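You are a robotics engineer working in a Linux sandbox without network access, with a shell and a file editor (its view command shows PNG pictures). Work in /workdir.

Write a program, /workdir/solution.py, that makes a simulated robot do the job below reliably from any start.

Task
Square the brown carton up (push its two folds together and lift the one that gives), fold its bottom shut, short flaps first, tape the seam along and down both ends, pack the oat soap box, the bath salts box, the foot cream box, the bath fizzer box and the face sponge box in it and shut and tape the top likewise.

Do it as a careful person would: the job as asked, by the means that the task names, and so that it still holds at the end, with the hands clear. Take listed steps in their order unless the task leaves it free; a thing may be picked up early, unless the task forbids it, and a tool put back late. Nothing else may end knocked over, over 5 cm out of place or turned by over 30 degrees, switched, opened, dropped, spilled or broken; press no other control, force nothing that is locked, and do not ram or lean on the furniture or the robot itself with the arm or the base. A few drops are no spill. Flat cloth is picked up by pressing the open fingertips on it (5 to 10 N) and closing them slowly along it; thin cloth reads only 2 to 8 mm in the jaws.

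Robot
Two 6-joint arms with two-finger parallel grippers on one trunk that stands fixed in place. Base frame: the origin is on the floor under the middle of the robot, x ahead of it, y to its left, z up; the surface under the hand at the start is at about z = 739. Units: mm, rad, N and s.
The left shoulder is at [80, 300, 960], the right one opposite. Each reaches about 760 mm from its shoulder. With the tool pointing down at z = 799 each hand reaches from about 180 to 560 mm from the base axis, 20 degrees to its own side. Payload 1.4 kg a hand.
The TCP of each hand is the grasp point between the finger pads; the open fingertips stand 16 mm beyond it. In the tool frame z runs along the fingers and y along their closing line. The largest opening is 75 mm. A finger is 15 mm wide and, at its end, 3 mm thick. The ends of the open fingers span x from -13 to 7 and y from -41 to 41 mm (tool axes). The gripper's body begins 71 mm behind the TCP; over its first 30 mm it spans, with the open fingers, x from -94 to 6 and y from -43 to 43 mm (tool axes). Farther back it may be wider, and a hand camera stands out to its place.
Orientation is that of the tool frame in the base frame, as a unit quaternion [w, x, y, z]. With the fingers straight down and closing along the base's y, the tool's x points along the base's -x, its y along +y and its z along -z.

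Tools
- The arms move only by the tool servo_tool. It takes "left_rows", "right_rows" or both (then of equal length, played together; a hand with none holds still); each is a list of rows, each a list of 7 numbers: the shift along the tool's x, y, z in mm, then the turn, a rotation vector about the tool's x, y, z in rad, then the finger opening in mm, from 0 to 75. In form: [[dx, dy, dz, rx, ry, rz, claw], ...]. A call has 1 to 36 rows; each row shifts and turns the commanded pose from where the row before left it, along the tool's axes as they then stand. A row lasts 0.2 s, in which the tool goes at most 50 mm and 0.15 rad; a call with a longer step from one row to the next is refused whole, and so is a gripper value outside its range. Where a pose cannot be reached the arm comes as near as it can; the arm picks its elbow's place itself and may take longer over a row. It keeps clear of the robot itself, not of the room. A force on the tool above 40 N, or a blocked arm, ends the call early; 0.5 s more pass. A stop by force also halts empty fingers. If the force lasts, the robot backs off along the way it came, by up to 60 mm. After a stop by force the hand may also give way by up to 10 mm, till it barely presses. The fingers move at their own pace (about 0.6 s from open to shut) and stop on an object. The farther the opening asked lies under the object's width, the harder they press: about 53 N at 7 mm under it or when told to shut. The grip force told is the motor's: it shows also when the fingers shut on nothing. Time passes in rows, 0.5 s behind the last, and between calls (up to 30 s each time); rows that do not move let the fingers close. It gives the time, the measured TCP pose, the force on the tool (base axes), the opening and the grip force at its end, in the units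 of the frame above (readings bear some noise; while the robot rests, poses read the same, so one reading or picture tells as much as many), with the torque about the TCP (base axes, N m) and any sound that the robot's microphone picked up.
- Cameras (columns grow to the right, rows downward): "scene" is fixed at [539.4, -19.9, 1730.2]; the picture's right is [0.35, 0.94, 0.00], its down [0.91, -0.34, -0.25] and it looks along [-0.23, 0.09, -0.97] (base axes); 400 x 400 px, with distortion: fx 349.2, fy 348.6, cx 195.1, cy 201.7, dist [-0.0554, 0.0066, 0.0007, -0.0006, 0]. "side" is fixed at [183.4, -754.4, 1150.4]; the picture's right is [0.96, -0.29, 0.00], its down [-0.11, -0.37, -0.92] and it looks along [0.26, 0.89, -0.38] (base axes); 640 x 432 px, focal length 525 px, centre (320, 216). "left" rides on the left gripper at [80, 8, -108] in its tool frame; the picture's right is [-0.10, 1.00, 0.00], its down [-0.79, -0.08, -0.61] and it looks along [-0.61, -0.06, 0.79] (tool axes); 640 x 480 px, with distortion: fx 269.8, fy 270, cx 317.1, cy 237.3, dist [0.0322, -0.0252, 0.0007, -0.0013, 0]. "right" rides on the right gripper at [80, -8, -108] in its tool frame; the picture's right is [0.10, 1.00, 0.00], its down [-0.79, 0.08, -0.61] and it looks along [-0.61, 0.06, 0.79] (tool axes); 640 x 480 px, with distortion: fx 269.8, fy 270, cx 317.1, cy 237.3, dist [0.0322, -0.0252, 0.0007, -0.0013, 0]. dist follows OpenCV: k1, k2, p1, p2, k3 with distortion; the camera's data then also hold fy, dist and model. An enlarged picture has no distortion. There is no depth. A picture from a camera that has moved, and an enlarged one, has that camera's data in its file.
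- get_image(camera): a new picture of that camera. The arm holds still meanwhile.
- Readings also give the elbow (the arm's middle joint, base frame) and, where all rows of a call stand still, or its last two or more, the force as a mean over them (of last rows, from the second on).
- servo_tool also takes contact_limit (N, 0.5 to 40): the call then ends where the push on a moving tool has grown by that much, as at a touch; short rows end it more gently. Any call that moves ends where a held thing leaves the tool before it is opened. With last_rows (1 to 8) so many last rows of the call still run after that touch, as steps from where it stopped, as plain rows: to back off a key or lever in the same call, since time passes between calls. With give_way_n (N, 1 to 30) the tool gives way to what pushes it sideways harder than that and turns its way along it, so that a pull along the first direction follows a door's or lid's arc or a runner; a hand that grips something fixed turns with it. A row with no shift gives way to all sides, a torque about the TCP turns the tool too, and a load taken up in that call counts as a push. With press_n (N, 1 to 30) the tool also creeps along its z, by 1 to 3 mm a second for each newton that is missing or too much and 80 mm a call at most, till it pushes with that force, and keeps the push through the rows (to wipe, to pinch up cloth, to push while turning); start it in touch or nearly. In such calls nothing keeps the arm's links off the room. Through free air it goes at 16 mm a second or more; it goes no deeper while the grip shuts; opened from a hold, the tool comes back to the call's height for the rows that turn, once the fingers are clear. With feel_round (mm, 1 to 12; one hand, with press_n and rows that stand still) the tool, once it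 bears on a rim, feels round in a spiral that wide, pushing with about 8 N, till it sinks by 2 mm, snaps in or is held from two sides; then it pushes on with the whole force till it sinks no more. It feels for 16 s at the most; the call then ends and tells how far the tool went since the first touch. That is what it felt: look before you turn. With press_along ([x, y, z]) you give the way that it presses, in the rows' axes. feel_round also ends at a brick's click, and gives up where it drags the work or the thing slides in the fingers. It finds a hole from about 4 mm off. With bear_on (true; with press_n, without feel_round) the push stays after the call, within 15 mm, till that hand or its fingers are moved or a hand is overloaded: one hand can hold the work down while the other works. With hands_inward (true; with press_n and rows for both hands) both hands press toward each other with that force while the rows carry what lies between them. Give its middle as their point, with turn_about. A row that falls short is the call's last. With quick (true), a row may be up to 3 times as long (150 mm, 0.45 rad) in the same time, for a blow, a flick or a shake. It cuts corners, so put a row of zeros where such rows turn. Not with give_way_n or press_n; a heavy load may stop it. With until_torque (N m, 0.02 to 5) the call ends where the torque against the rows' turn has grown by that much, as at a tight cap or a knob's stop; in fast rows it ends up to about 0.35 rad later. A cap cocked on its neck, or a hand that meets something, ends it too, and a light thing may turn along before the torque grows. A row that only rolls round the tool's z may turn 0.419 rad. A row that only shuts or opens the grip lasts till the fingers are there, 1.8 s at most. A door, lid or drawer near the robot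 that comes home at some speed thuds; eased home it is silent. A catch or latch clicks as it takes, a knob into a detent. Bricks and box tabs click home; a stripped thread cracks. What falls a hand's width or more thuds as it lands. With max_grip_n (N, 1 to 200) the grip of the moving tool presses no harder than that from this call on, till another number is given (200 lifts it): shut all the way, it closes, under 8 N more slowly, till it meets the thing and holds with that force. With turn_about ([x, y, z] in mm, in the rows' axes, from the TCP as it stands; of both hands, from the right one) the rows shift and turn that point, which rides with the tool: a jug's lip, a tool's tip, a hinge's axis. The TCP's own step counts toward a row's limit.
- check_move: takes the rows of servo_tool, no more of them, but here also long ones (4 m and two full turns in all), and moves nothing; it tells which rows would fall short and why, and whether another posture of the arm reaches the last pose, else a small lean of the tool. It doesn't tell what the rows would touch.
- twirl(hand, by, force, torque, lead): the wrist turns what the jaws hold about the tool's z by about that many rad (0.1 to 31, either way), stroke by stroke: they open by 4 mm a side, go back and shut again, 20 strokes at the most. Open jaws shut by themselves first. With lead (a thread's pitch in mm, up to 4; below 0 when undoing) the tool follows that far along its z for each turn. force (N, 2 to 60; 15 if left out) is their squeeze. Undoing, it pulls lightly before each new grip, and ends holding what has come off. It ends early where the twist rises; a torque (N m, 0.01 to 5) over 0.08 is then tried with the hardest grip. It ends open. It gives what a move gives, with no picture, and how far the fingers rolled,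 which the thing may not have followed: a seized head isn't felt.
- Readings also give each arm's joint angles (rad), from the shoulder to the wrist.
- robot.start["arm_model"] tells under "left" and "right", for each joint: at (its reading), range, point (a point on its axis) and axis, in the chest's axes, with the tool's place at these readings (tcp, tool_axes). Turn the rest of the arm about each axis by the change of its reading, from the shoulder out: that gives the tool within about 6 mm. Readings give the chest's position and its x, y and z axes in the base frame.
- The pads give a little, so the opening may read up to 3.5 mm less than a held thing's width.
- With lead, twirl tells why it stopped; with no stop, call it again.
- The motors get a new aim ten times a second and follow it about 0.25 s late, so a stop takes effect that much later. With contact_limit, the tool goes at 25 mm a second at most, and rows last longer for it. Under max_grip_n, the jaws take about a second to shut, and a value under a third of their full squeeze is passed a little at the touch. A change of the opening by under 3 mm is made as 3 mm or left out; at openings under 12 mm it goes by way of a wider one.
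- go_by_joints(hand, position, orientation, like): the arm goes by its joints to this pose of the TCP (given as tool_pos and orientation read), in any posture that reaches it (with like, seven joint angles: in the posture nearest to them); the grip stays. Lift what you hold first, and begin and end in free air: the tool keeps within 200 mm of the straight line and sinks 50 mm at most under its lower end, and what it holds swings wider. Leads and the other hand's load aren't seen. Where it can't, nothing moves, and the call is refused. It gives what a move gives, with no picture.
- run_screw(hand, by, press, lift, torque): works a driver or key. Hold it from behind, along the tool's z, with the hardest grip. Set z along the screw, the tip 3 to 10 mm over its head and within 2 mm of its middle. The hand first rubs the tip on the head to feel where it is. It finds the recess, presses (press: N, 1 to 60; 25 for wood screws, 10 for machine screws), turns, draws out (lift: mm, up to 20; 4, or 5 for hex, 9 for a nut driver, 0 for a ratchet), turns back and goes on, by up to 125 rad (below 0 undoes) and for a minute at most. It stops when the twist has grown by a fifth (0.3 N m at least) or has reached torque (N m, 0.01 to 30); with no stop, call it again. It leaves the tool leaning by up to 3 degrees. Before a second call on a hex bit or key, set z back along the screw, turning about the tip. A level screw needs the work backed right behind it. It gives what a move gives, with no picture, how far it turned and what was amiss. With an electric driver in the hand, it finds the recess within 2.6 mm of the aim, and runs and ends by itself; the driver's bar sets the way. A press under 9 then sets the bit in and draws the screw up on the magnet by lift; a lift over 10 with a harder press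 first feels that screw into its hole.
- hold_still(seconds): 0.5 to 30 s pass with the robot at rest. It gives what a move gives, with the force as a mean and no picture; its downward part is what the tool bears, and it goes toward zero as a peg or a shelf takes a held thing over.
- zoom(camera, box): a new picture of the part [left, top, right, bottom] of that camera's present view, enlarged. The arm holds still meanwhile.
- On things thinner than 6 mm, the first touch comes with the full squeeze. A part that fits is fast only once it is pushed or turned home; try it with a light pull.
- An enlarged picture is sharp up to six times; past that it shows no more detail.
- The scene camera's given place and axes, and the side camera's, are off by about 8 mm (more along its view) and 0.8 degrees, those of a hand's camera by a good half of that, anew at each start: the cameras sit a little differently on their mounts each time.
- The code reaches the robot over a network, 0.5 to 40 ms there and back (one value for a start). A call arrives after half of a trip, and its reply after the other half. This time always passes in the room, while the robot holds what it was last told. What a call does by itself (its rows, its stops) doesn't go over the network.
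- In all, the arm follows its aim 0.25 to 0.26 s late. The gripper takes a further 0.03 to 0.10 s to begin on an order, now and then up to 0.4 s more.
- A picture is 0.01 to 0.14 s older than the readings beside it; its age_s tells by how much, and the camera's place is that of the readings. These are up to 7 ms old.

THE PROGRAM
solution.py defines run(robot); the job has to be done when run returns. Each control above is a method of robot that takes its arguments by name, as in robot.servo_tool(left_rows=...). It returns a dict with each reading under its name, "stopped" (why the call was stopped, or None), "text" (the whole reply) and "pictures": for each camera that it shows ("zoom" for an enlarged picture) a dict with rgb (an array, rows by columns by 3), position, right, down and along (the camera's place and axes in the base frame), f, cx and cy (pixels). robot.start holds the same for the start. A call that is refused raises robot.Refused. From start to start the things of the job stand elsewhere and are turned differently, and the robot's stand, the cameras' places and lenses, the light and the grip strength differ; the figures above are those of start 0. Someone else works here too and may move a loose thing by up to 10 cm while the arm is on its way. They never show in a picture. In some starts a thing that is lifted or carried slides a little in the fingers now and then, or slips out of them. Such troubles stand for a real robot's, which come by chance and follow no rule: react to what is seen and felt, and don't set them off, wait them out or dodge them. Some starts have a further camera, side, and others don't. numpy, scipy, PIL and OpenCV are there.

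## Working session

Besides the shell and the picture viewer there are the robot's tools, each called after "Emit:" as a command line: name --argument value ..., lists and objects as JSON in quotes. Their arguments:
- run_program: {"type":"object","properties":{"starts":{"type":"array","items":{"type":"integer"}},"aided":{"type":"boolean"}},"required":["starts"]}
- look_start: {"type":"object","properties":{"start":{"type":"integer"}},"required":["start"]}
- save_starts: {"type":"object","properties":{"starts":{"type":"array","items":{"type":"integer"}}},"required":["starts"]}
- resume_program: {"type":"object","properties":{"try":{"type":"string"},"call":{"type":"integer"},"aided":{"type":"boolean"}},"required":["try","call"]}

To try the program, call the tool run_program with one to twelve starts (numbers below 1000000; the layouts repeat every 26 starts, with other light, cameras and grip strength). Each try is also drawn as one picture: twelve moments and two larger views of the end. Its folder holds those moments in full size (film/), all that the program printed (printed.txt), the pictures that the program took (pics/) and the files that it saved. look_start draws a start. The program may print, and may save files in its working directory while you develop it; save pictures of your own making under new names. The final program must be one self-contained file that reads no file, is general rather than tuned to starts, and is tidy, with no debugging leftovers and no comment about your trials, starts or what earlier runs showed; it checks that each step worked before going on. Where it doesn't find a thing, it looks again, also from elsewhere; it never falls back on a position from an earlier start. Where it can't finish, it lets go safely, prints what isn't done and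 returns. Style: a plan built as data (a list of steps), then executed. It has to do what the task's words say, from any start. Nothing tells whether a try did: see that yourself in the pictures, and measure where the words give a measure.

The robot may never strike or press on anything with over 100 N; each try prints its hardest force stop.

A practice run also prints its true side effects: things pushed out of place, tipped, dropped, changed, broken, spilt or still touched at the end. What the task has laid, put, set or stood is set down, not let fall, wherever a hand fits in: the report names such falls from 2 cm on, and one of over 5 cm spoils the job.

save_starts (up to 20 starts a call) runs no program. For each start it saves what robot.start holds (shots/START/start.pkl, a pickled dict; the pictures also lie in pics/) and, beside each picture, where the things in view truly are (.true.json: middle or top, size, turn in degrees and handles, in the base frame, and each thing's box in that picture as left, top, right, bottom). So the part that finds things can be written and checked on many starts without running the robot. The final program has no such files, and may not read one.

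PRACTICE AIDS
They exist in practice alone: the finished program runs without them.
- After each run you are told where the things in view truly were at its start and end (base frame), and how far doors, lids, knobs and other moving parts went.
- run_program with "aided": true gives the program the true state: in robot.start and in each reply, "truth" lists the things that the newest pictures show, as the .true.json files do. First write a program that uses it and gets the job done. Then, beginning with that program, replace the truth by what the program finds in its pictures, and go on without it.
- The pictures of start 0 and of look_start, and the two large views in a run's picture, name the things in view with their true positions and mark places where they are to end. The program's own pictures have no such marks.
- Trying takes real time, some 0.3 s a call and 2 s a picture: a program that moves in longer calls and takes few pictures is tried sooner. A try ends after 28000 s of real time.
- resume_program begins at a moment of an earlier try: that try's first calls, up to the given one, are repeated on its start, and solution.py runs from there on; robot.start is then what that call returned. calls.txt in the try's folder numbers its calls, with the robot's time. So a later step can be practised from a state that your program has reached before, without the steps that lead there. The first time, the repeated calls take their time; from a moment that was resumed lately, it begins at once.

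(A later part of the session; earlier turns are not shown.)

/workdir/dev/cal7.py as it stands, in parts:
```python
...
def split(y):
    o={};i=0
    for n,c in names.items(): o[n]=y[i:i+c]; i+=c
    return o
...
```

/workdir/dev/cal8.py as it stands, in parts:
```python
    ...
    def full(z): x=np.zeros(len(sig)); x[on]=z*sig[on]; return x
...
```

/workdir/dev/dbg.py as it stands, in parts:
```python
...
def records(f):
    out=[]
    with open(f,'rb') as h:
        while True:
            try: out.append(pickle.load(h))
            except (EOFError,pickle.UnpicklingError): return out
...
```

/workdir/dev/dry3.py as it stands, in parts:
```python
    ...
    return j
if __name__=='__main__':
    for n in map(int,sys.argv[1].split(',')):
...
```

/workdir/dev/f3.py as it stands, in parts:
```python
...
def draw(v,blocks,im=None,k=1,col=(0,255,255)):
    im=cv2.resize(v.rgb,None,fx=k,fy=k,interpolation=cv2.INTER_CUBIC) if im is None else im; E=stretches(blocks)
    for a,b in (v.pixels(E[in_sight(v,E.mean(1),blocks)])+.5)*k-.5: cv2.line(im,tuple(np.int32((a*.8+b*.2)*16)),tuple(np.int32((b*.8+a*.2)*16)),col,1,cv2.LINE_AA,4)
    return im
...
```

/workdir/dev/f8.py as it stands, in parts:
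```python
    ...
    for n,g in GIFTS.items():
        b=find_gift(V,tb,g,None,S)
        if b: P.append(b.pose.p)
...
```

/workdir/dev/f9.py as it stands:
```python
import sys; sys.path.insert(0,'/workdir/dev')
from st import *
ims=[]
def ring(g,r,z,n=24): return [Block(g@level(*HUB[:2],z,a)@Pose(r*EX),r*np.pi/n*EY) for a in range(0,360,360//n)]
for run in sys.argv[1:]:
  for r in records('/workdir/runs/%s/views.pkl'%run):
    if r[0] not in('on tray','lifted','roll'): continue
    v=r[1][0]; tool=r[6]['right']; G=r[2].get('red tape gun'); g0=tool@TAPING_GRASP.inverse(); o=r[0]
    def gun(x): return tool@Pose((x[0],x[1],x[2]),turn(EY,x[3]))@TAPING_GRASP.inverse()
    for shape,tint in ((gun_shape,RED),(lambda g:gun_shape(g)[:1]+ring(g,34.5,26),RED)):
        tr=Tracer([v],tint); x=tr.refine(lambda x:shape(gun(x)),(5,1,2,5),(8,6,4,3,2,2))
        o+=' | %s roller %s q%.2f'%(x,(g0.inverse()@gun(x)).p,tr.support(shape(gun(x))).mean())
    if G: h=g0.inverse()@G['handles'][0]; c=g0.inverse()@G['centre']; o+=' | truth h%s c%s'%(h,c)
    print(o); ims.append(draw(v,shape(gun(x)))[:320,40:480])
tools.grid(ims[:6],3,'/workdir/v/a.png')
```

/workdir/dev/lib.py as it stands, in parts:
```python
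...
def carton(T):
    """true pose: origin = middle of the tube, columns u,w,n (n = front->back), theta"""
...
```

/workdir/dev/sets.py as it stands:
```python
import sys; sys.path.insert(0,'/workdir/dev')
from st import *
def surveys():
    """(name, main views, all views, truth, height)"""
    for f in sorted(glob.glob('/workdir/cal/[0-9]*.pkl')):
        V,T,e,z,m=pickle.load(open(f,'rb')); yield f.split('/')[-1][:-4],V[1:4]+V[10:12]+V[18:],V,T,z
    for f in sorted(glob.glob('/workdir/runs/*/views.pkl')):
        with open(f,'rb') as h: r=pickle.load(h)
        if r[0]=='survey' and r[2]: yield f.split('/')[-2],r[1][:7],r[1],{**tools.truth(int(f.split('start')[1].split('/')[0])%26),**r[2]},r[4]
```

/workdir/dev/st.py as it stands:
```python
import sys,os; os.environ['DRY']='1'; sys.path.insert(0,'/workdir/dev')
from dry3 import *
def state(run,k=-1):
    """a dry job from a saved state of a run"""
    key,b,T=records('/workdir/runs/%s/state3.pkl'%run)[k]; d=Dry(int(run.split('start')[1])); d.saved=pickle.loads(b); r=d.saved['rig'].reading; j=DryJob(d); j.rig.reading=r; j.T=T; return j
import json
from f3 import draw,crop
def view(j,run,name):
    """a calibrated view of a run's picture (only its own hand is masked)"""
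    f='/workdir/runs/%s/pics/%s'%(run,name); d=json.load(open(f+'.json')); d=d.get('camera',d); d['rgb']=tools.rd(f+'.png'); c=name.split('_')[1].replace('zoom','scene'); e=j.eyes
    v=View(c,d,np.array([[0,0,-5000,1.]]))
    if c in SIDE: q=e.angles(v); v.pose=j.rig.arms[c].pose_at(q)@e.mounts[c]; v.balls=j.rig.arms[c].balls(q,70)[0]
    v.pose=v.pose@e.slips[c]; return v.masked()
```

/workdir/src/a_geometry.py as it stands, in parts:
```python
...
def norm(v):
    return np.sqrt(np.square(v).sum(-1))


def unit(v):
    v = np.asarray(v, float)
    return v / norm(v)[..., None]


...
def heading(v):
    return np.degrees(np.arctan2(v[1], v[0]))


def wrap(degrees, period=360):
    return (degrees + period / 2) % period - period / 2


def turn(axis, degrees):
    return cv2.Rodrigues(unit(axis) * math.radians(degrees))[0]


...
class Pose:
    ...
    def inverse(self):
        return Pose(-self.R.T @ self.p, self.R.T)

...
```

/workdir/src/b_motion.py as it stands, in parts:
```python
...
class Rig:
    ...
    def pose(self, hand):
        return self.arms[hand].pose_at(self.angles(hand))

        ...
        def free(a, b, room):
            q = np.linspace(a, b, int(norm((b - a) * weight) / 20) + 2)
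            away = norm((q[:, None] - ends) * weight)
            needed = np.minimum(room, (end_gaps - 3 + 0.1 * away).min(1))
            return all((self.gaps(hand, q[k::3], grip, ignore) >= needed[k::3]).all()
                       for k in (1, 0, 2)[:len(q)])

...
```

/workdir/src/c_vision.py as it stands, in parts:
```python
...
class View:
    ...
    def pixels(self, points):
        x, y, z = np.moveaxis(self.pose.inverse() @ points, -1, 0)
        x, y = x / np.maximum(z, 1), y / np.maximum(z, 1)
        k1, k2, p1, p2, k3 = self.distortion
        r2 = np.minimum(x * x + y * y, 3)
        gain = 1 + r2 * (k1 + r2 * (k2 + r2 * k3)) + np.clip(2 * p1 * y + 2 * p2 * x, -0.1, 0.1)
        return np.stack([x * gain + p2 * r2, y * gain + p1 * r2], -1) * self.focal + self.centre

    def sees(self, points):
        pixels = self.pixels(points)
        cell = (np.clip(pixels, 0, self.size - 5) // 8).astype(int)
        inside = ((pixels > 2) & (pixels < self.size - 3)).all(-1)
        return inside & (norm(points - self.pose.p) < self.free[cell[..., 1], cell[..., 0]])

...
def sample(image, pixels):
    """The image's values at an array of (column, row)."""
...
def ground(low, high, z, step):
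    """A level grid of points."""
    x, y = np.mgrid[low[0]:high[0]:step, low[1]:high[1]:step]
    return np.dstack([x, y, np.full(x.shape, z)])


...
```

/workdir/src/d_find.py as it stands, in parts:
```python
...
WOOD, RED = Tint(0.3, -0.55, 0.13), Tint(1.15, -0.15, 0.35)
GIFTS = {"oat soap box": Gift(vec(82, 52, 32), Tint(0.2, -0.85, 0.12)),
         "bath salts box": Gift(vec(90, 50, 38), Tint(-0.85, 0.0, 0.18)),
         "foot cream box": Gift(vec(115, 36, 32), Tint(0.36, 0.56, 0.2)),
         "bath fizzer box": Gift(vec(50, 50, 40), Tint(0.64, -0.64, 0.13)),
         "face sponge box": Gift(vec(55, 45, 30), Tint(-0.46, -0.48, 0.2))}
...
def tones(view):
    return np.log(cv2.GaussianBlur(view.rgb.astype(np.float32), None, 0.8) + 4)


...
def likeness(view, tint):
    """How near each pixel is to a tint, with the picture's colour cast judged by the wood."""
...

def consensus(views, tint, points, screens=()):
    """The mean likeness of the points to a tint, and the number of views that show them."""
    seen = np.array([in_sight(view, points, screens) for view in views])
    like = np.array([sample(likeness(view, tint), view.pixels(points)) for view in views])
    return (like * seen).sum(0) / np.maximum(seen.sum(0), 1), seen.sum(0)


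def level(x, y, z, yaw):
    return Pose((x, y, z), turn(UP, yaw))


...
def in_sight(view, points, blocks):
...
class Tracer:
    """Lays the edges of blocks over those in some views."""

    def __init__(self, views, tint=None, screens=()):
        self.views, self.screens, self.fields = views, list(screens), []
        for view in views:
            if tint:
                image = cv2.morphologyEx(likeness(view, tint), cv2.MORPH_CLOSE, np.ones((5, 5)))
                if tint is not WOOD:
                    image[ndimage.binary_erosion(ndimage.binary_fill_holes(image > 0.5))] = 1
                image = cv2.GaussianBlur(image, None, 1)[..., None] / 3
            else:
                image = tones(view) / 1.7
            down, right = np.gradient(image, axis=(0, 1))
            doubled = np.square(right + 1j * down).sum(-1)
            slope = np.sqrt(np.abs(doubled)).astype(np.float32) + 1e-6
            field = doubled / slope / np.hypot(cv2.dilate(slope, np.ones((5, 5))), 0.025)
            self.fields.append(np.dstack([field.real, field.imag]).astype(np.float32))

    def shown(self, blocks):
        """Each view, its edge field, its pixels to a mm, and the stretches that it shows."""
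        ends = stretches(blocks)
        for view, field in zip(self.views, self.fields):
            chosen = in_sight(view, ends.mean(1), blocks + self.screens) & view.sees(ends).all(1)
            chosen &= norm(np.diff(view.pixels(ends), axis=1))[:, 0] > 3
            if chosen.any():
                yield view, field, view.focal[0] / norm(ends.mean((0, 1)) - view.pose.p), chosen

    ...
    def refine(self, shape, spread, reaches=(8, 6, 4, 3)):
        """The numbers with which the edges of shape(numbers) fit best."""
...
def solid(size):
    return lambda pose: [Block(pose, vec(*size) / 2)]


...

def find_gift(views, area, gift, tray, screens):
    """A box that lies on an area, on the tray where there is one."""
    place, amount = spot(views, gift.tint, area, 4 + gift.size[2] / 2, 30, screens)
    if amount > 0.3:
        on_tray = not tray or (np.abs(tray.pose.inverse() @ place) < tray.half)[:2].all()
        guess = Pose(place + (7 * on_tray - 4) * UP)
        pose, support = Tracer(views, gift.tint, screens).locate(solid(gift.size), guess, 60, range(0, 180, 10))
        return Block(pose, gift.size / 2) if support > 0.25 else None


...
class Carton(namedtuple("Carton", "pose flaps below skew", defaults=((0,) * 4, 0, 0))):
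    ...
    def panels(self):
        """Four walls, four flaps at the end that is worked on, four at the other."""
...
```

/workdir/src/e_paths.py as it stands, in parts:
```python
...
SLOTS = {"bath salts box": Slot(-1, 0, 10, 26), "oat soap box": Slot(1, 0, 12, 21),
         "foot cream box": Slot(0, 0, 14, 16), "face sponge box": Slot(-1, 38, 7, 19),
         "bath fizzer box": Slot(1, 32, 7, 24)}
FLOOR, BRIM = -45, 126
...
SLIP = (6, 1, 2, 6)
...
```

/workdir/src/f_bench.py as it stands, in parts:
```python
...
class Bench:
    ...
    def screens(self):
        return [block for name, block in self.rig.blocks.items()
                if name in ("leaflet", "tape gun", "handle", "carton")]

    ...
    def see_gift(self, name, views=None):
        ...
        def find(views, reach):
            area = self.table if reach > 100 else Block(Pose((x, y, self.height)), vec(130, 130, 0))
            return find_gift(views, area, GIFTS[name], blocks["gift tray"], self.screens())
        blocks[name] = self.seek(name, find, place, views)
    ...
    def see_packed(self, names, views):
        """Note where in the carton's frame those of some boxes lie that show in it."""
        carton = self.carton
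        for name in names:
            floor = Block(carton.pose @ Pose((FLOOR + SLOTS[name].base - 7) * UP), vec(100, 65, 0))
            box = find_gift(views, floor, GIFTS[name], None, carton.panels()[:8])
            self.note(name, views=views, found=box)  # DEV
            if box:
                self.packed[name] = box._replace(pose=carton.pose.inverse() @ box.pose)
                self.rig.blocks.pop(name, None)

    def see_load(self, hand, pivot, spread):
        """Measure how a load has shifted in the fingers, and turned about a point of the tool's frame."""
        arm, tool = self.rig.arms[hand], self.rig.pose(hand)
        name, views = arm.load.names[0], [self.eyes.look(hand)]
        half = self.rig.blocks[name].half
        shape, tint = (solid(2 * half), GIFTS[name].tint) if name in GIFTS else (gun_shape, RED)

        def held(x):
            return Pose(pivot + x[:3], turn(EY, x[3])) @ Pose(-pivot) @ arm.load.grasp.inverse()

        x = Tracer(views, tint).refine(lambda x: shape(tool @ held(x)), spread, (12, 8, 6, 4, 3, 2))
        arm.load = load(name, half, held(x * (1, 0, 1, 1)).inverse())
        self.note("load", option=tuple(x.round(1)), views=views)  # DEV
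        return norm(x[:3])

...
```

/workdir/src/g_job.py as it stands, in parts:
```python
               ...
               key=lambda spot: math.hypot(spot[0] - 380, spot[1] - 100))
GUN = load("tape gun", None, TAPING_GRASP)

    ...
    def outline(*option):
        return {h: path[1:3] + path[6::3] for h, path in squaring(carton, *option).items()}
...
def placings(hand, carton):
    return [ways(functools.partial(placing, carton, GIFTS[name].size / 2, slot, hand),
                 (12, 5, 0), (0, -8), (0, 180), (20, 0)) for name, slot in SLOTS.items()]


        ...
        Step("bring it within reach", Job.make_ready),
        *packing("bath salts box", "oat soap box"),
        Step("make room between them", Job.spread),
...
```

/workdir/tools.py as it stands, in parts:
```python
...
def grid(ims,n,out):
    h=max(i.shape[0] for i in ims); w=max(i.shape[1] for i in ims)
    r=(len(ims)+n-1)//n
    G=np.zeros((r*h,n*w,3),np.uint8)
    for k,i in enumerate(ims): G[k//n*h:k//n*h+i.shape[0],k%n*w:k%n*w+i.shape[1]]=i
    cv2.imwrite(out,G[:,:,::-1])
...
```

```bash
cd /workdir && python3 - <<'E'
import sys; sys.path.insert(0,'/workdir/dev')
from st import *
R=records('/workdir/runs/076_start4/views.pkl'); print([(k,r[0].split()[-2 if 'box' in r[0] else 0]) for k,r in enumerate(R)][:40])
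ims=[]
def both(v,n):
    L=(likeness(v,GIFTS[n].tint)*255).astype(np.uint8); return [cv2.resize(v.rgb,(400,300)),cv2.resize(np.dstack([L]*3),(400,300))]
F='bath fizzer box'
for k,i,n in ((2,0,'foot cream box'),(2,1,'foot cream box'),(18,0,'face sponge box'),(21,0,F),(31,0,F),(33,0,F)): ims+=both(R[k][1][i],n)
tools.grid(ims,4,'/workdir/v/a.png')
E
```

```text
[(0, 'cream'), (1, 'failed'), (2, 'carton'), (3, 'cream'), (4, 'cream'), (5, 'cream'), (6, 'load'), (7, 'load'), (8, 'cream'), (9, 'cream'), (10, 'load'), (11, 'load'), (12, 'cream'), (13, 'sponge'), (14, 'sponge'), (15, 'load'), (16, 'load'), (17, 'sponge'), (18, 'sponge'), (19, 'load'), (20, 'load'), (21, 'sponge'), (22, 'fizzer'), (23, 'fizzer'), (24, 'fizzer'), (25, 'fizzer'), (26, 'fizzer'), (27, 'fizzer'), (28, 'load'), (29, 'load'), (30, 'fizzer'), (31, 'fizzer'), (32, 'load'), (33, 'load'), (34, 'fizzer'), (35, 'failed'), (36, 'carton'), (37, 'fizzer'), (38, 'carton'), (39, 'carton')]
```

View /workdir/v/a.png

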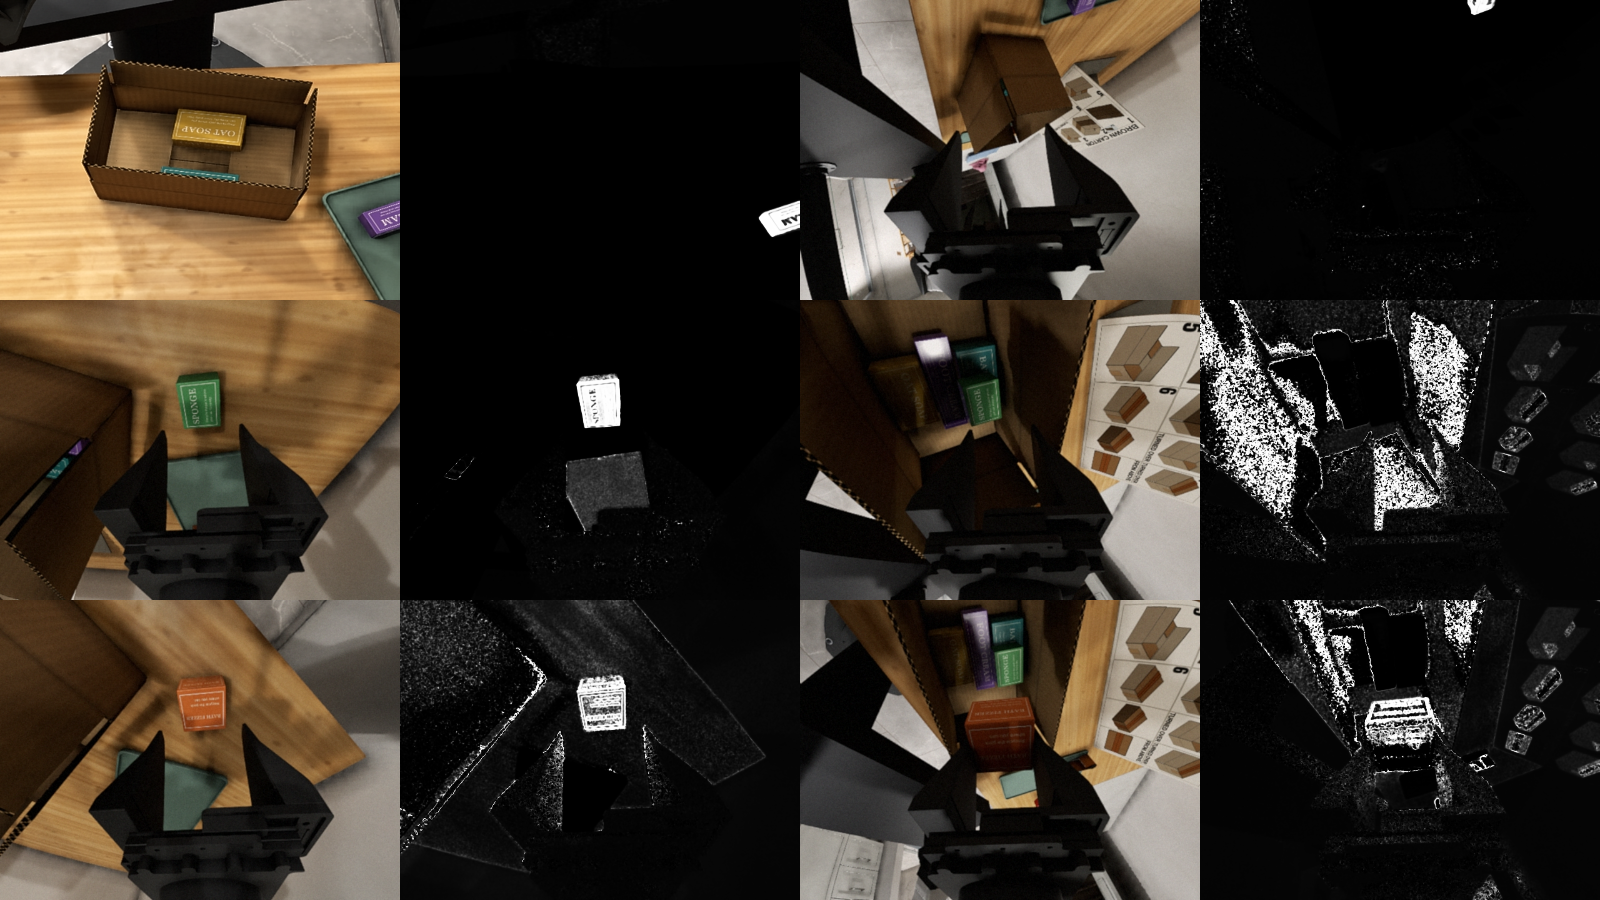

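```bash
cd /workdir && cat > dev/col.py <<'E'
import sys; sys.path.insert(0,'/workdir/dev')
from sets import *
def faces(b,m=6):
    P=[]
    for ax in range(3):
        for s in (-1,1):
            g=[np.linspace(m-h,h-m,7) for h in b.half]; g[ax]=[s*b.half[ax]]; P.append((b.pose@np.array(list(itertools.product(*g))),s*b.pose.R[:,ax]))
    return P
def samples():
    S=[]
    def add(v,T,names,z):
        t=tones(v); B={n:Block(level(*(vec(*T[n]['centre'])+(2,0,1)),T[n]['yaw']),GIFTS[n].size/2) for n in GIFTS if n in T}
        for n in names:
            if n not in B: continue
            for P,nor in faces(B[n]):
                ok=in_sight(v,P,list(B.values()))
                if ok.sum()>30 and unit(v.pose.p-P[24])@nor>.35: S.append((n,np.median(sample(t,v.pixels(P[ok])),0)))
        P=ground((200,-500),(700,500),z,45).reshape(-1,3); P=P[v.sees(P)]
        S.extend(('bg',c) for c in sample(cv2.blur(t,(5,5)),v.pixels(P))[::3]) if len(P) else 0
    for name,V,A,T,z in surveys():
        for v in V: add(v,T,GIFTS,z)
    for f in sorted(glob.glob('/workdir/runs/*/views.pkl')):
        if f<'/workdir/runs/075': continue
        for r in records(f):
            if r[0] in GIFTS and len(r[1])==1: add(r[1][0],r[2],[r[0]],r[4])
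    return S
if __name__=='__main__':
    S=samples(); C={'bg':(150,150,150),'oat soap box':(200,170,0),'bath salts box':(0,160,170),'foot cream box':(150,0,200),'bath fizzer box':(255,70,0),'face sponge box':(0,170,0)}
    ims=[np.full((700,700,3),255,np.uint8) for _ in range(2)]
    for k in range(-4,6): cv2.line(ims[0],(350+k*100,0),(350+k*100,700),(225,225,225)); cv2.line(ims[0],(0,250+k*100),(700,250+k*100),(225,225,225))
    for k in range(0,70,10): cv2.line(ims[1],(k*10+50,0),(k*10+50,700),(225,225,225)); cv2.putText(ims[1],str(k),(k*10+50,15),0,.5,(0,0,0))
    for n,c in sorted(S,key=lambda s:s[0]!='bg'):
        cv2.circle(ims[0],(int(350+200*(c[0]-c[1])),int(250-200*(c[2]-c[1]))),1 if n=='bg' else 2,C[n],-1)
        h,s,v=cv2.cvtColor(np.float32(np.exp(c)-4)[None,None]/255,cv2.COLOR_RGB2HSV)[0,0]; cv2.circle(ims[1],(int(50+10*wrap(h)),int(700-690*s)),1 if n=='bg' else 2,C[n],-1)
    tools.grid(ims,2,'/workdir/v/a.png')
    for n in C:
        H=cv2.cvtColor(np.float32([np.exp(c)-4 for m,c in S if m==n])[None]/255,cv2.COLOR_RGB2HSV)[0]; print(n,np.percentile(H[:,0],(1,10,50,90,99)),np.percentile(100*H[:,1],(1,10,50,90,99)))
E
python3 dev/col.py
```

```text
bg [  6.9  27.8  32.2 138.8 292.9] [ 2.8 14.2 53.3 64.8 87.6]
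oat soap box [36.  38.  41.7 46.2 58.2] [52.2 55.8 64.  84.4 87. ]
bath salts box [159.9 166.6 177.2 185.2 196. ] [32.9 40.1 55.3 78.7 85.2]
foot cream box [243.1 256.9 271.6 287.9 302.6] [28.9 33.4 39.5 60.1 74.8]
bath fizzer box [13.5 17.7 20.1 23.3 24.5] [57.3 63.7 72.4 88.6 90.9]
face sponge box [ 87.6 103.8 120.6 132.8 137.7] [29.2 33.3 40.4 62.  74.2]
```

View /workdir/v/a.png

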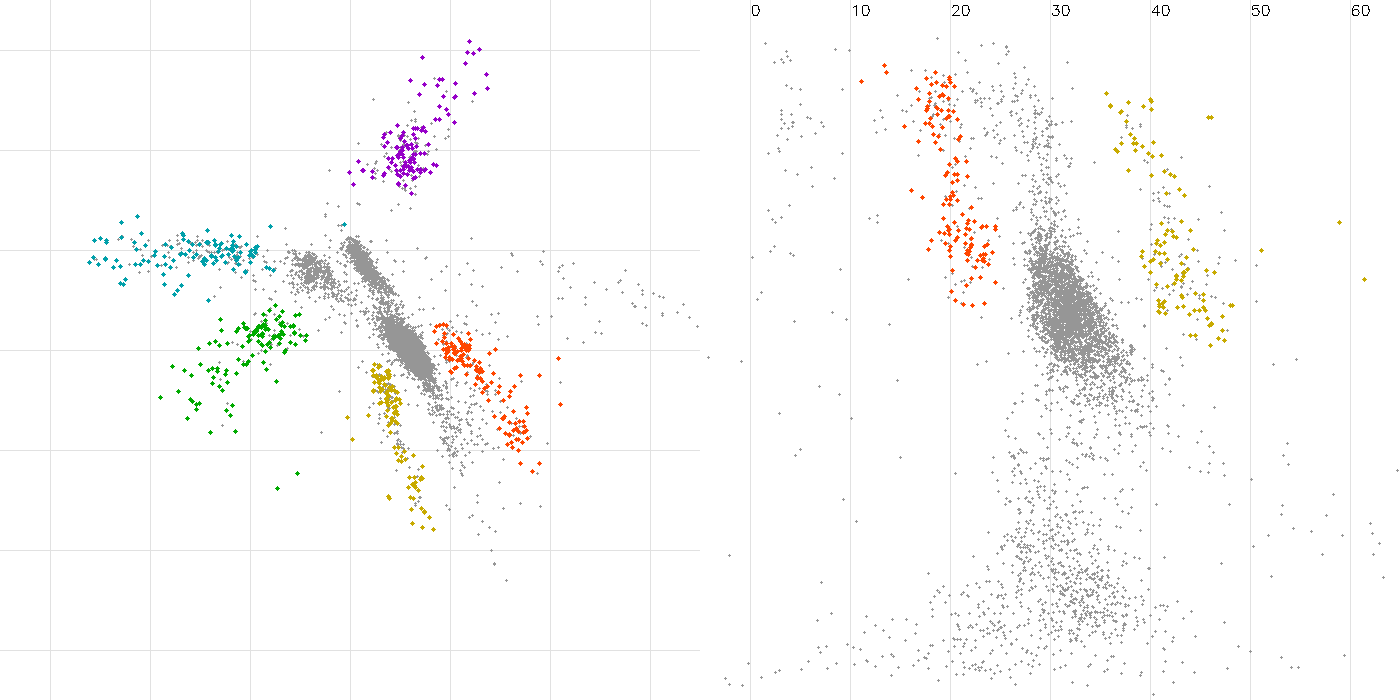

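```bash
cd /workdir && cat > dev/col2.py <<'E'
import sys; sys.path.insert(0,'/workdir/dev')
from col import *
S=samples(); R=records('/workdir/runs/076_start4/views.pkl')+records('/workdir/runs/075_start4/views.pkl')+records('/workdir/runs/071_start14/views.pkl')
for r in R:
    if r[0] in ('carton','load',*GIFTS) and r[3]:
        for v in r[1]:
            B=r[3].panels(); P=np.vstack([b.pose@np.array([(0,y,z) for y in (-40,0,40) for z in (-15,15)]) for b in B[:8]]); P=P[in_sight(v,P,B)]
            if len(P) and r[0]!='load': S+=[('card',c) for c in sample(cv2.blur(tones(v),(5,5)),v.pixels(P))[::2]]
for k,n in ((32,'bath fizzer box'),(33,'bath fizzer box')): S+=[(n,c) for c in cv2.blur(tones(R[k][1][0]),(7,7))[170:260:15,290:360:20].reshape(-1,3)]
C={'bg':(150,150,150),'card':(0,0,0),'oat soap box':(200,170,0),'bath salts box':(0,160,170),'foot cream box':(150,0,200),'bath fizzer box':(255,70,0),'face sponge box':(0,170,0)}
ims=[]
for off,k in ((25,380),(60,520)):
    im=np.full((700,700,3),255,np.uint8)
    for g in np.arange(-1,1.01,.2): cv2.line(im,(int(350+g*k),0),(int(350+g*k),700),(225,225,225)); cv2.line(im,(0,int(270+g*k)),(700,int(270+g*k)),(225,225,225))
    for n,c in sorted(S,key=lambda s:list(C).index(s[0])):
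        c=np.log(np.exp(c)-4+off); cv2.circle(im,(int(350+k*(c[0]-c[1])),int(270-k*(c[2]-c[1]))),1 if n in('bg','card') else 2,C[n],-1)
    ims.append(im)
    for n in C:
        X=np.log(np.exp([c for m,c in S if m==n])-4+off); print(off,n,np.median(X[:,[0,2]]-X[:,1:2],0).round(2).tolist())
tools.grid(ims,2,'/workdir/v/a.png')
E
python3 dev/col2.py
```

```text
25 bg [0.23000000417232513, -0.36000001430511475]
25 card [0.27000001072883606, -0.3799999952316284]
25 oat soap box [0.17000000178813934, -0.6000000238418579]
25 bath salts box [-0.5, -0.019999999552965164]
25 foot cream box [0.23999999463558197, 0.3799999952316284]
25 bath fizzer box [0.5199999809265137, -0.4099999964237213]
25 face sponge box [-0.3400000035762787, -0.3400000035762787]
60 bg [0.18000000715255737, -0.25999999046325684]
60 card [0.1899999976158142, -0.25]
60 oat soap box [0.14000000059604645, -0.46000000834465027]
60 bath salts box [-0.36000001430511475, -0.009999999776482582]
60 foot cream box [0.17000000178813934, 0.2800000011920929]
60 bath fizzer box [0.3799999952316284, -0.28999999165534973]
60 face sponge box [-0.23999999463558197, -0.25999999046325684]
```

View /workdir/v/a.png

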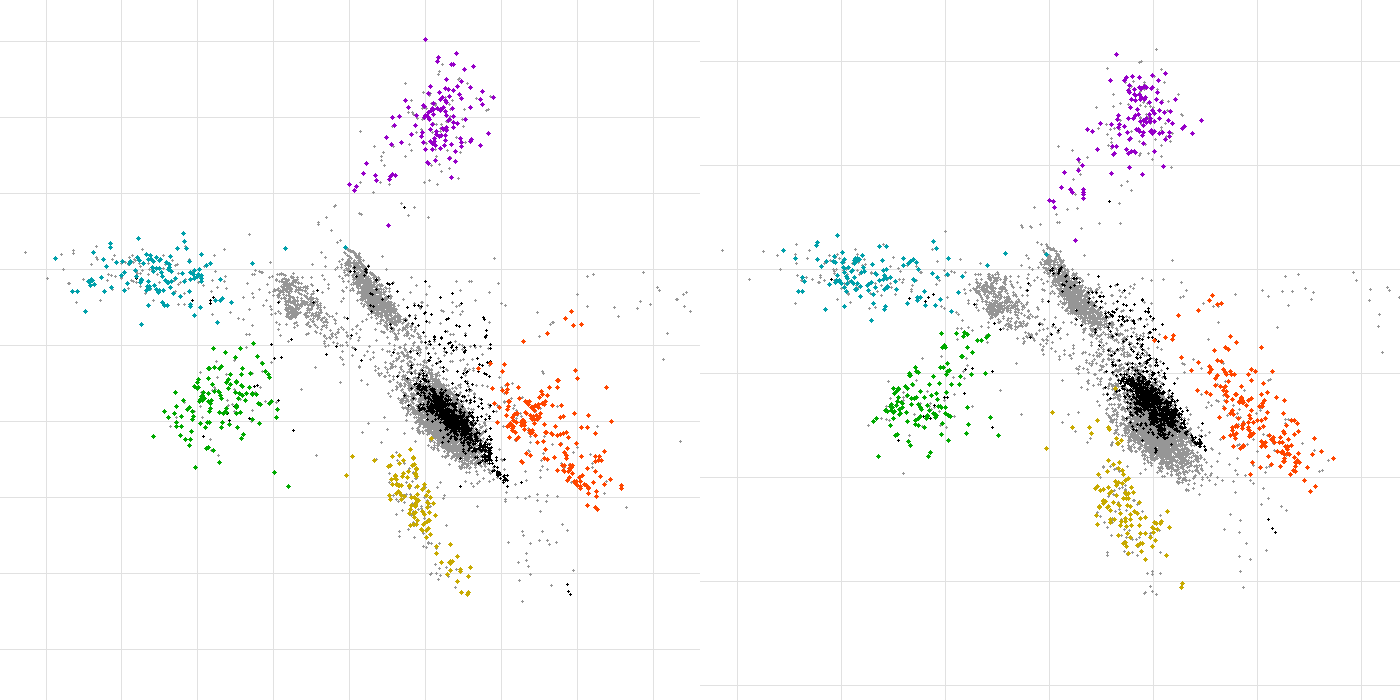

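```bash
cd /workdir && python3 - <<'E'
s=open('src/d_find.py').read()
a=s.index('Tint = '); b=s.index('def consensus')
s=s[:a]+'''GIFTS = {"oat soap box": vec(82, 52, 32), "bath salts box": vec(90, 50, 38), "foot cream box": vec(115, 36, 32),
         "bath fizzer box": vec(50, 50, 40), "face sponge box": vec(55, 45, 30)}
HUB, HANDLE = vec(-105, 60, 26), vec(-230, 33, 0)
# Colours in light and in shade, as the logarithms of red (real) and blue (imaginary) over green.
PALETTE = {"oat soap box": (0.08 - 0.48j, 0.18 - 0.63j, 0.27 - 0.8j),
           "bath salts box": (-0.33, -0.6 - 0.02j),
           "foot cream box": (0.05 + 0.2j, 0.25 + 0.4j),
           "bath fizzer box": (0.45 - 0.35j, 0.53 - 0.2j, 0.58 - 0.45j, 0.66 - 0.58j),
           "face sponge box": (-0.21 - 0.26j, -0.38 - 0.37j),
           "tape gun": (0.4, 0.75 - 0.05j, 1 - 0.1j),
           "wood": (0.17 - 0.31j, 0.26 - 0.44j, 0.35 - 0.47j),
           "tape": (0.43 - 0.68j, 0.55 - 0.83j),
           "tray": (-0.15 - 0.08j, -0.07 - 0.14j),
           "other": (0, 0.08 - 0.12j, 0.22 - 0.15j, 0.31 - 0.22j)}


def tones(view, dark=4):
    return np.log(cv2.GaussianBlur(view.rgb.astype(np.float32), None, 0.8) + dark)


@functools.lru_cache(maxsize=32)
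def likeness(view, tint):
    """How clearly each pixel has a colour of the palette; the colour cast is judged by the wood."""
    red, green, blue = cv2.split(tones(view, 25))
    colour, wood = red - green + 1j * (blue - green), 0.25 - 0.38j
    woody = colour[np.abs(colour / wood - 1) < 0.25] / wood
    if len(woody) > colour.size / 10:
        colour -= 1j * wood * np.median(woody.imag)
    gaps = {name: np.min([np.abs(colour - c) for c in colours], 0) for name, colours in PALETTE.items()}
    own = gaps.pop(tint)
    return np.float32(np.clip(0.5 + 12 * (np.min(list(gaps.values()), 0) - own), 0, 1))


'''+s[b:]
s=s.replace('tint is not WOOD','tint != "wood"').replace('WOOD','"wood"').replace('RED','"tape gun"')
s=s.replace('def find_gift(views, area, gift, tray, screens):','def find_gift(views, area, name, tray, screens):').replace('gift.tint','name').replace('gift.size','GIFTS[name]')
s=s.replace("< tray.half)[:2].all()","< tray.half + 8)[:2].all()")
open('src/d_find.py','w').write(s)
s=open('src/f_bench.py').read()
s=s.replace("area, GIFTS[name], blocks","area, name, blocks").replace("floor, GIFTS[name], None","floor, name, None").replace("shape, tint = (solid(2 * half), GIFTS[name].tint) if name in GIFTS else (gun_shape, RED)","shape = solid(2 * half) if name in GIFTS else gun_shape").replace("Tracer(views, tint).refine","Tracer(views, name).refine")
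open('src/f_bench.py','w').write(s)
import re
for f in ('src/g_job.py','dev/dry3.py','dev/col.py'):
    s=re.sub(r'(GIFTS\[\w+\])\.size',r'\1',open(f).read()); open(f,'w').write(s)
s=open('dev/f8.py').read().replace('find_gift(V,tb,g,','find_gift(V,tb,n,'); open('dev/f8.py','w').write(s)
E
cat > dev/f10.py <<'E'
"""re-run the gift finder on the recorded views of runs"""
import sys; sys.path.insert(0,'/workdir/dev')
from st import *
ims=[]; I=lambda v:','.join('%d'%round(x) for x in v)
for run in sys.argv[1:]:
  j=state(run); o=[]
  for k,r in enumerate(records('/workdir/runs/%s/views.pkl'%run)):
    n,V,T=r[:3]; j.carton=r[3]; j.rig.blocks=dict(r[5])
    if n in GIFTS and n in T:
        last=n; t=T[n]; inside=norm(j.carton.pose.p-t['centre'])<90
        if inside: b=find_gift(V,Block(j.carton.pose@Pose((FLOOR+SLOTS[n].base-7)*UP),vec(100,65,0)),n,None,j.carton.panels()[:8])
        else: b=find_gift(V,Block(Pose((*t['centre'][:2],j.height)),vec(130,130,0)),n,r[5]['gift tray'],j.screens())
        e=b and (*(b.pose.p-t['centre'])[:2],wrap(heading(b.pose.R[:,0])-t['yaw'],90)); o.append('%d %s%s %s'%(k,n.split()[1][:4],'*'*int(inside),I(e) if b else '-'))
        if not b or np.abs(e).max()>5: ims+=[draw(V[-1],[b]) if b else V[-1].rgb,np.dstack([np.uint8(255*likeness(V[-1],n))]*3)]
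    if n=='load' and last in T:
        P=level(*T[last]['centre'],T[last]['yaw'])+vec(2,0,1); tool=r[6][V[0].camera]
        if tool.R[2,2]<-.995: held=tool.inverse()@P; held.p[1]=0
        elif T[last]['centre'][2]<850: continue
        sh=lambda x:solid(GIFTS[last])(tool@Pose(x[:3],turn(EY,x[3]))@held); tr=Tracer(V,last); x=tr.refine(sh,SLIP,(12,8,6,4,3,2)); o.append('L %s'%I(x))
        if abs(x[0])>3.5 or abs(x[3])>5: ims+=[draw(V[-1],sh(x)),np.dstack([np.uint8(255*likeness(V[-1],last))]*3)]
  print(run,' | '.join(o))
if ims: tools.grid([cv2.resize(i,(400,300)) for i in ims[:12]],4,'/workdir/v/a.png')
E
python3 dev/f10.py 075_start4 076_start4; python3 dev/f8.py | cut -c1-130; sed -i 's/RED/"tape gun"/g' dev/f9.py
```

```text
075_start4 0 salt 3,0,0 | 1 salt 3,0,0 | 2 salt 2,-1,0 | 4 salt* 0,-4,0 | 5 soap 3,1,0 | 6 soap 1,0,-1 | 7 soap 1,-1,0 | 9 soap* 0,-1,1 | 12 crea 4,-3,0
076_start4 0 crea 3,-3,0 | 3 crea - | 4 crea 2,0,0 | 5 crea 2,0,0 | 8 crea -1,1,-1 | 9 crea 2,0,-1 | L 6,0,1,-3 | L 7,0,0,-3 | 12 crea* 2,-1,0 | 13 spon 5,0,0 | 14 spon 5,0,0 | 17 spon 1,-2,-1 | 18 spon 2,0,0 | L 0,0,0,-1 | L 0,0,0,-1 | 21 spon* 1,-4,2 | 22 fizz 7,-3,-1 | 23 fizz 7,-2,3 | 24 fizz 7,-1,3 | 25 fizz 7,-2,3 | 26 fizz 7,-1,3 | 27 fizz 7,-2,0 | 30 fizz 0,2,4 | 31 fizz 1,2,0 | L 0,0,0,0 | L 0,0,0,0 | 34 fizz* 0,-1,-4 | 37 fizz* 1,0,2
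0 tb8 [797,1211] gun[3,-1]1 |[2,-2]-1 |[2,-3]-0 |[1,-3]-0 |[1,-4]1 |[2,-3]-0 T[2,-2]-0 T[2,-1]0 7s
1 tb-10 [786,1210] gun[1,1]-0 |[3,-1]-1 |[1,-1]-1 |[3,0]-1 |[4,0]0 |[3,1]-1 T[3,-1]-0 T[0,2]-1 9s
10 tb35 [787,1218] gun[1,0]1 |[3,1]-0 |[1,1]-0 |[1,1]-0 |- |- T[2,1]-1 T[-1,0]0 6s
11 tb-10 [799,1216] gun[-1,1]-0 |[-1,-2]-2 |[-3,-2]-1 |[-2,-1]-1 |[1,-1]-1 |[0,-1]-0 T[-1,-1]-0 T[-3,1]-1 7s
12 tb8 [802,1219] gun[3,0]1 |[4,0]-0 |[3,0]-0 |[2,1]0 |[3,1]-0 |[2,0]-1 T[2,0]0 T[2,0]0 7s
2 tb-1 [788,1219] gun[3,0]0 |[2,-1]-1 |[0,-1]-6 |[2,-1]-1 |[2,0]0 |[1,-1]3 T[1,-1]-1 T[2,0]0 7s
3 tb-10 [792,1215] gun[2,0]-0 |[3,2]1 |[2,0]1 |[3,0]-1 |[3,0]-1 |[1,0]-1 T[3,0]0 T[0,1]-0 9s
4 tb-13 [794,1210] gun[0,3]0 |[2,0]-0 |[3,0]0 |[3,0]-0 |[1,-1]-4 |[0,-1]-0 T[2,-1]-0 T[0,2]0 9s
5 tb7 [798,1214] gun[1,-1]-0 |[2,-2]-1 |[-1,-2]-2 |[2,-1]-0 |[4,0]0 |[2,-1]1 T[2,-2]-0 T[1,-2]-0 9s
6 tb-29 [791,1214] gun[5,2]1 |[1,1]-0 |[2,1]1 |[2,0]1 |[2,1]0 |[1,2]-0 T[2,1]0 T[0,3]0 7s
7 tb-4 [788,1209] gun[1,1]0 |[3,1]-0 |[0,-1]1 |[1,1]0 |[3,1]1 |[0,-1]-0 T[2,0]0 T[0,2]0 7s
8 tb8 [793,1219] gun[3,2]0 |[1,2]-1 |[1,2]-0 |[3,1]-0 |[3,2]-1 |[4,1]-1 T[2,2]-0 T[1,1]-0 7s
9 tb-14 [784,1201] gun[5,0]0 |[2,-1]0 |[3,0]-1 |[3,-1]0 |[2,0]2 |[2,0]0 T[2,-1]0 T[3,2]-1 7s
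058_start4 tb-13 [796,1212] gun[0,2]1 |[2,0]-0 |[3,0]0 |[3,0]-0 |[1,-1]-4 |[0,-1]-0 T? T? 9s
071_start14 tb-4 [790,1219] gun[2,2]0 |[2,1]-0 |[2,1]-1 |[2,2]0 |[3,3]-2 |[3,1]0 T[1,1]0 T? 7s
071_start19 tb31 [789,1212] gun[632,-230]36 |- |- |[-14,-14]-1 |[0,0]-0 |[2,-2]-1 T[0,-1]-0 T? 7s
071_start22 tb0 [755,1210] gun[475,-561]19 |[2,3]-0 |[2,1]-1 |[2,1]-0 |[1,3]-5 |[1,1]0 T[1,1]-0 T? 8s
```

View /workdir/v/a.png

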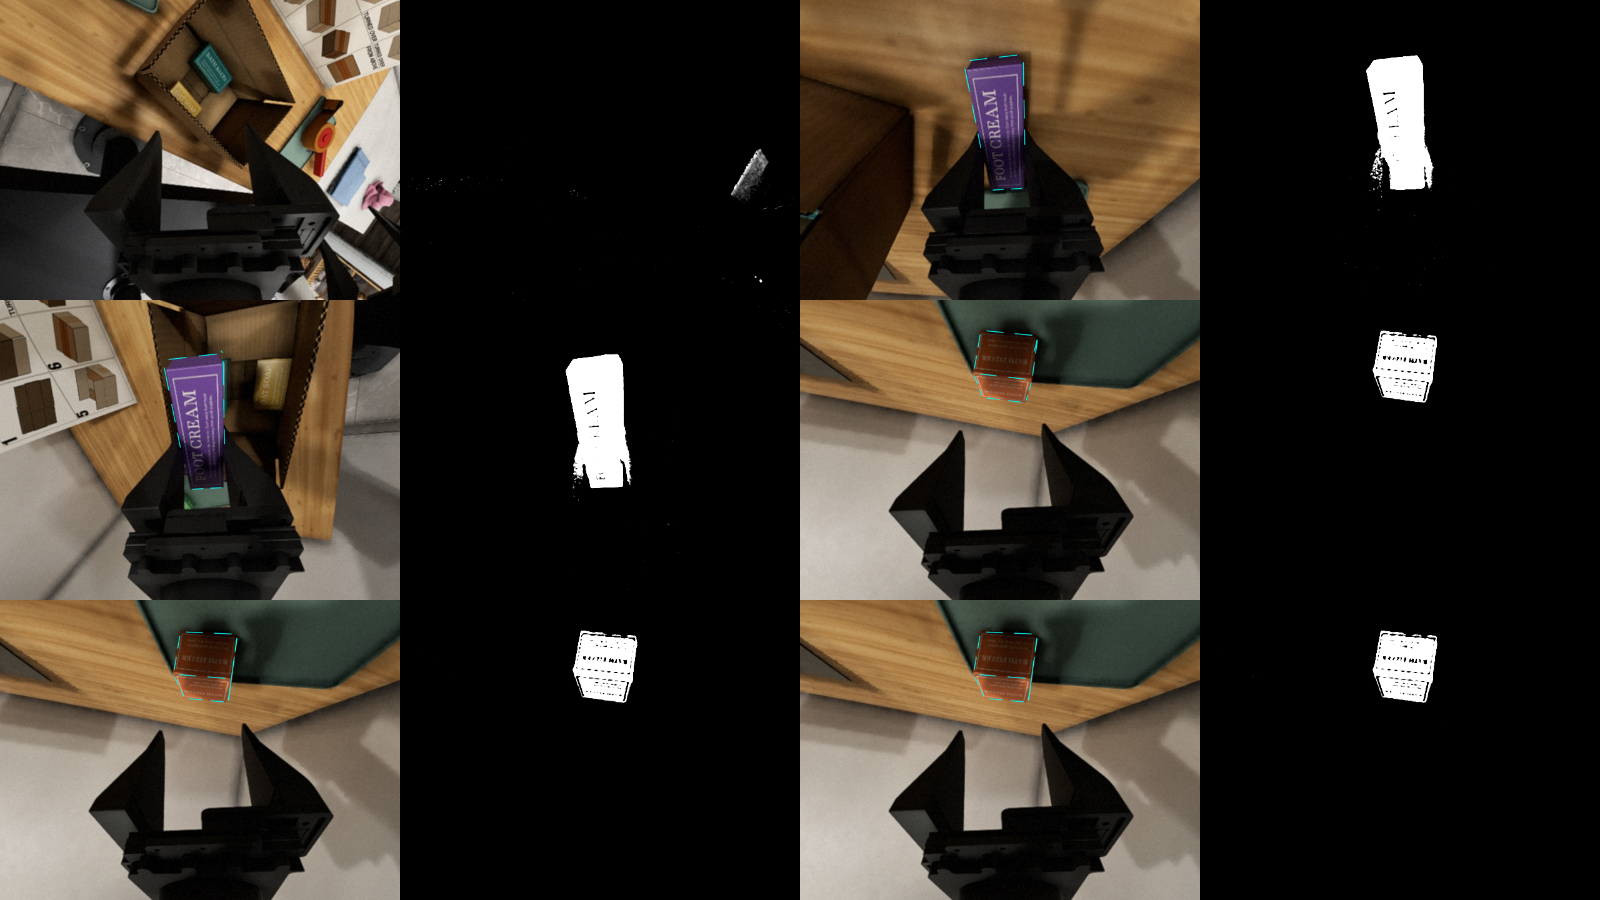

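```bash
cd /workdir && python3 - <<'E'
s=open('src/d_find.py').read()
s=s.replace('''    """Lays the edges of blocks over those in some views."""''','''    """Lays the edges of blocks over those in some views; with a tint, their outline over its outline."""''')
s=s.replace("self.views, self.screens, self.fields = views, list(screens), []","self.views, self.tint, self.screens, self.fields = views, tint, list(screens), []")
s=s.replace('''            if chosen.any():
''','''            if self.tint:
                beyond = ends.mean(1) + unit(ends.mean(1) - view.pose.p)
                chosen &= (np.abs(blocks[0].pose.inverse() @ beyond) > blocks[0].half).any(1)
            if chosen.any():
''')
open('src/d_find.py','w').write(s)
s=open('src/f_bench.py').read()
s=s.replace("        half = self.rig.blocks[name].half\n","        views[0].free[:] = np.inf\n        half = self.rig.blocks[name].half\n")
open('src/f_bench.py','w').write(s)
s=open('dev/f10.py').read().replace("tool=r[6][V[0].camera]","tool=r[6][V[0].camera]; V[0].free[:]=1e5"); open('dev/f10.py','w').write(s)
s=open('dev/f9.py').read().replace("tool=r[6]['right'];","v.free[:]=1e5; tool=r[6]['right'];"); open('dev/f9.py','w').write(s)
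E
python3 dev/f10.py 075_start4 076_start4; python3 dev/f9.py 067_start4 | cut -c1-70; python3 dev/f8.py 2 4 5 19 22| cut -c1-130
```

```text
075_start4 0 salt 3,0,0 | 1 salt 3,0,0 | 2 salt 2,-1,0 | 4 salt* 1,-5,-1 | 5 soap 3,1,0 | 6 soap 1,0,-1 | 7 soap 1,0,0 | 9 soap* 0,-1,0 | 12 crea 1,13,0
076_start4 0 crea 4,-3,0 | 3 crea - | 4 crea 2,0,0 | 5 crea 2,0,0 | 8 crea -1,1,-1 | 9 crea 2,-1,-1 | L 0,0,1,0 | L 1,0,1,2 | 12 crea* 3,-1,-1 | 13 spon 5,0,0 | 14 spon 5,0,0 | 17 spon 1,-2,-1 | 18 spon 2,0,0 | L -1,0,2,2 | L 0,0,1,0 | 21 spon* 2,-4,4 | 22 fizz 7,-3,-1 | 23 fizz 7,-2,-1 | 24 fizz 7,-2,-1 | 25 fizz 7,-3,-1 | 26 fizz 7,-2,0 | 27 fizz 7,-2,0 | 30 fizz 0,0,-1 | 31 fizz 1,2,0 | L -1,0,2,1 | L 0,0,1,-1 | 34 fizz* 0,-1,-4 | 37 fizz* 1,0,4
on tray | [-2.8  0.7 -0.3  3. ] roller [-3.1 -0.7 10.1] q0.39 | [-2.8 
lifted | [-1.7  0.6  0.1  2.9] roller [-1.9 -0.6  9.4] q0.38 | [-1.9  
roll | [0.1 0.5 0.2 2.2] roller [ 0.  -0.5  7.4] q0.37 | [0.3 0.6 0.1 
roll | [-0.   0.4  0.2  1.5] roller [-0.1 -0.4  5. ] q0.35 | [-0.1  0.
roll | [-0.4  0.2  0.3  1.1] roller [-0.4 -0.2  3.4] q0.37 | [-0.3  0.
roll | [-1.4 -0.3  0.2 -1. ] roller [-1.3  0.3 -3.6] q0.34 | [-1.3 -0.
2 tb-1 [788,1219] gun[3,0]0 |[2,-1]-0 |[0,-1]-4 |[2,-1]-0 |[2,-1]-2 |[1,-1]2 T[3,-1]-0 T[3,0]0 6s
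4 tb-13 [794,1210] gun[0,3]0 |[2,0]0 |[2,0]0 |[3,0]-1 |[1,-1]-0 |[1,-1]2 T[5,0]0 T[0,1]0 8s
5 tb7 [798,1214] gun[1,-1]-0 |[2,-2]0 |[-2,-2]-1 |[2,-1]-0 |[3,0]1 |[2,-1]1 T[3,-1]-0 T[2,-3]-0 8s
058_start4 tb-13 [796,1212] gun[0,2]1 |[2,0]0 |[2,0]0 |[3,0]-0 |[1,-1]-4 |[1,-1]1 T? T? 8s
071_start19 tb31 [789,1212] gun[633,-229]36 |- |- |[15,11]-0 |[0,1]0 |[1,-1]-1 T[0,0]-0 T? 6s
071_start22 tb0 [755,1210] gun[475,-561]19 |[3,2]0 |[2,1]-0 |[2,1]0 |[1,2]3 |[1,1]-2 T[3,3]-0 T? 6s
```

```bash
cd /workdir && sed -i 's/for shape,tint in .*/for shape,tint in ((lambda g:gun_shape(g)[1:],"tape gun"),(lambda g:gun_shape(g)[1:]+ring(g,55,24),None)):/' dev/f9.py && python3 dev/f9.py 067_start4 | cut -c1-170; python3 dev/f10.py 075_start4 >/dev/null
```

```text
on tray | [-3.4  0.3 -0.1  2.3] roller [-3.6 -0.3  7.5] q0.68 | [-3.   0.7  0.8  1.2] roller [-2.9 -0.7  2.7] q0.78 | truth h[-237.3   33.     7.6] c[-143.4   49.8    2.2
lifted | [-2.5  0.4 -0.1  1.9] roller [-2.6 -0.4  6. ] q0.67 | [-2.6  0.   0.9 -0.4] roller [-2.5 -0.  -2.5] q0.78 | truth h[-238.2   32.     7.9] c[-145.2   49.3   -0.1]
roll | [-0.4  0.3 -0.1  1.5] roller [-0.5 -0.3  5.2] q0.66 | [-0.2 -0.1  0.9 -0.5] roller [-0.   0.1 -2.7] q0.78 | truth h[-232.7   32.3   11.7] c[-138.6   48.5    3.5]
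roll | [-0.5  0.2 -0.   0.8] roller [-0.6 -0.2  2.8] q0.63 | [ 0.1 -0.   0.9 -0.6] roller [ 0.2  0.  -2.9] q0.78 | truth h[-232.9   32.    11.8] c[-139.8   47.8    4.8]
roll | [-0.7  0.3  0.   0.6] roller [-0.7 -0.3  1.9] q0.65 | [ 0.4 -0.2  0.8 -0.3] roller [ 0.6  0.2 -1.8] q0.78 | truth h[-234.4   31.5   12.6] c[-141.6   49.1    5. ]
roll | [-0.9  0.4  0.1 -0.1] roller [-0.9 -0.4 -0.5] q0.62 | [ 0.4  0.1  0.8 -0.6] roller [ 0.5 -0.1 -2.8] q0.74 | truth h[-234.4   32.    13. ] c[-141.3   48.6    4.6]
```

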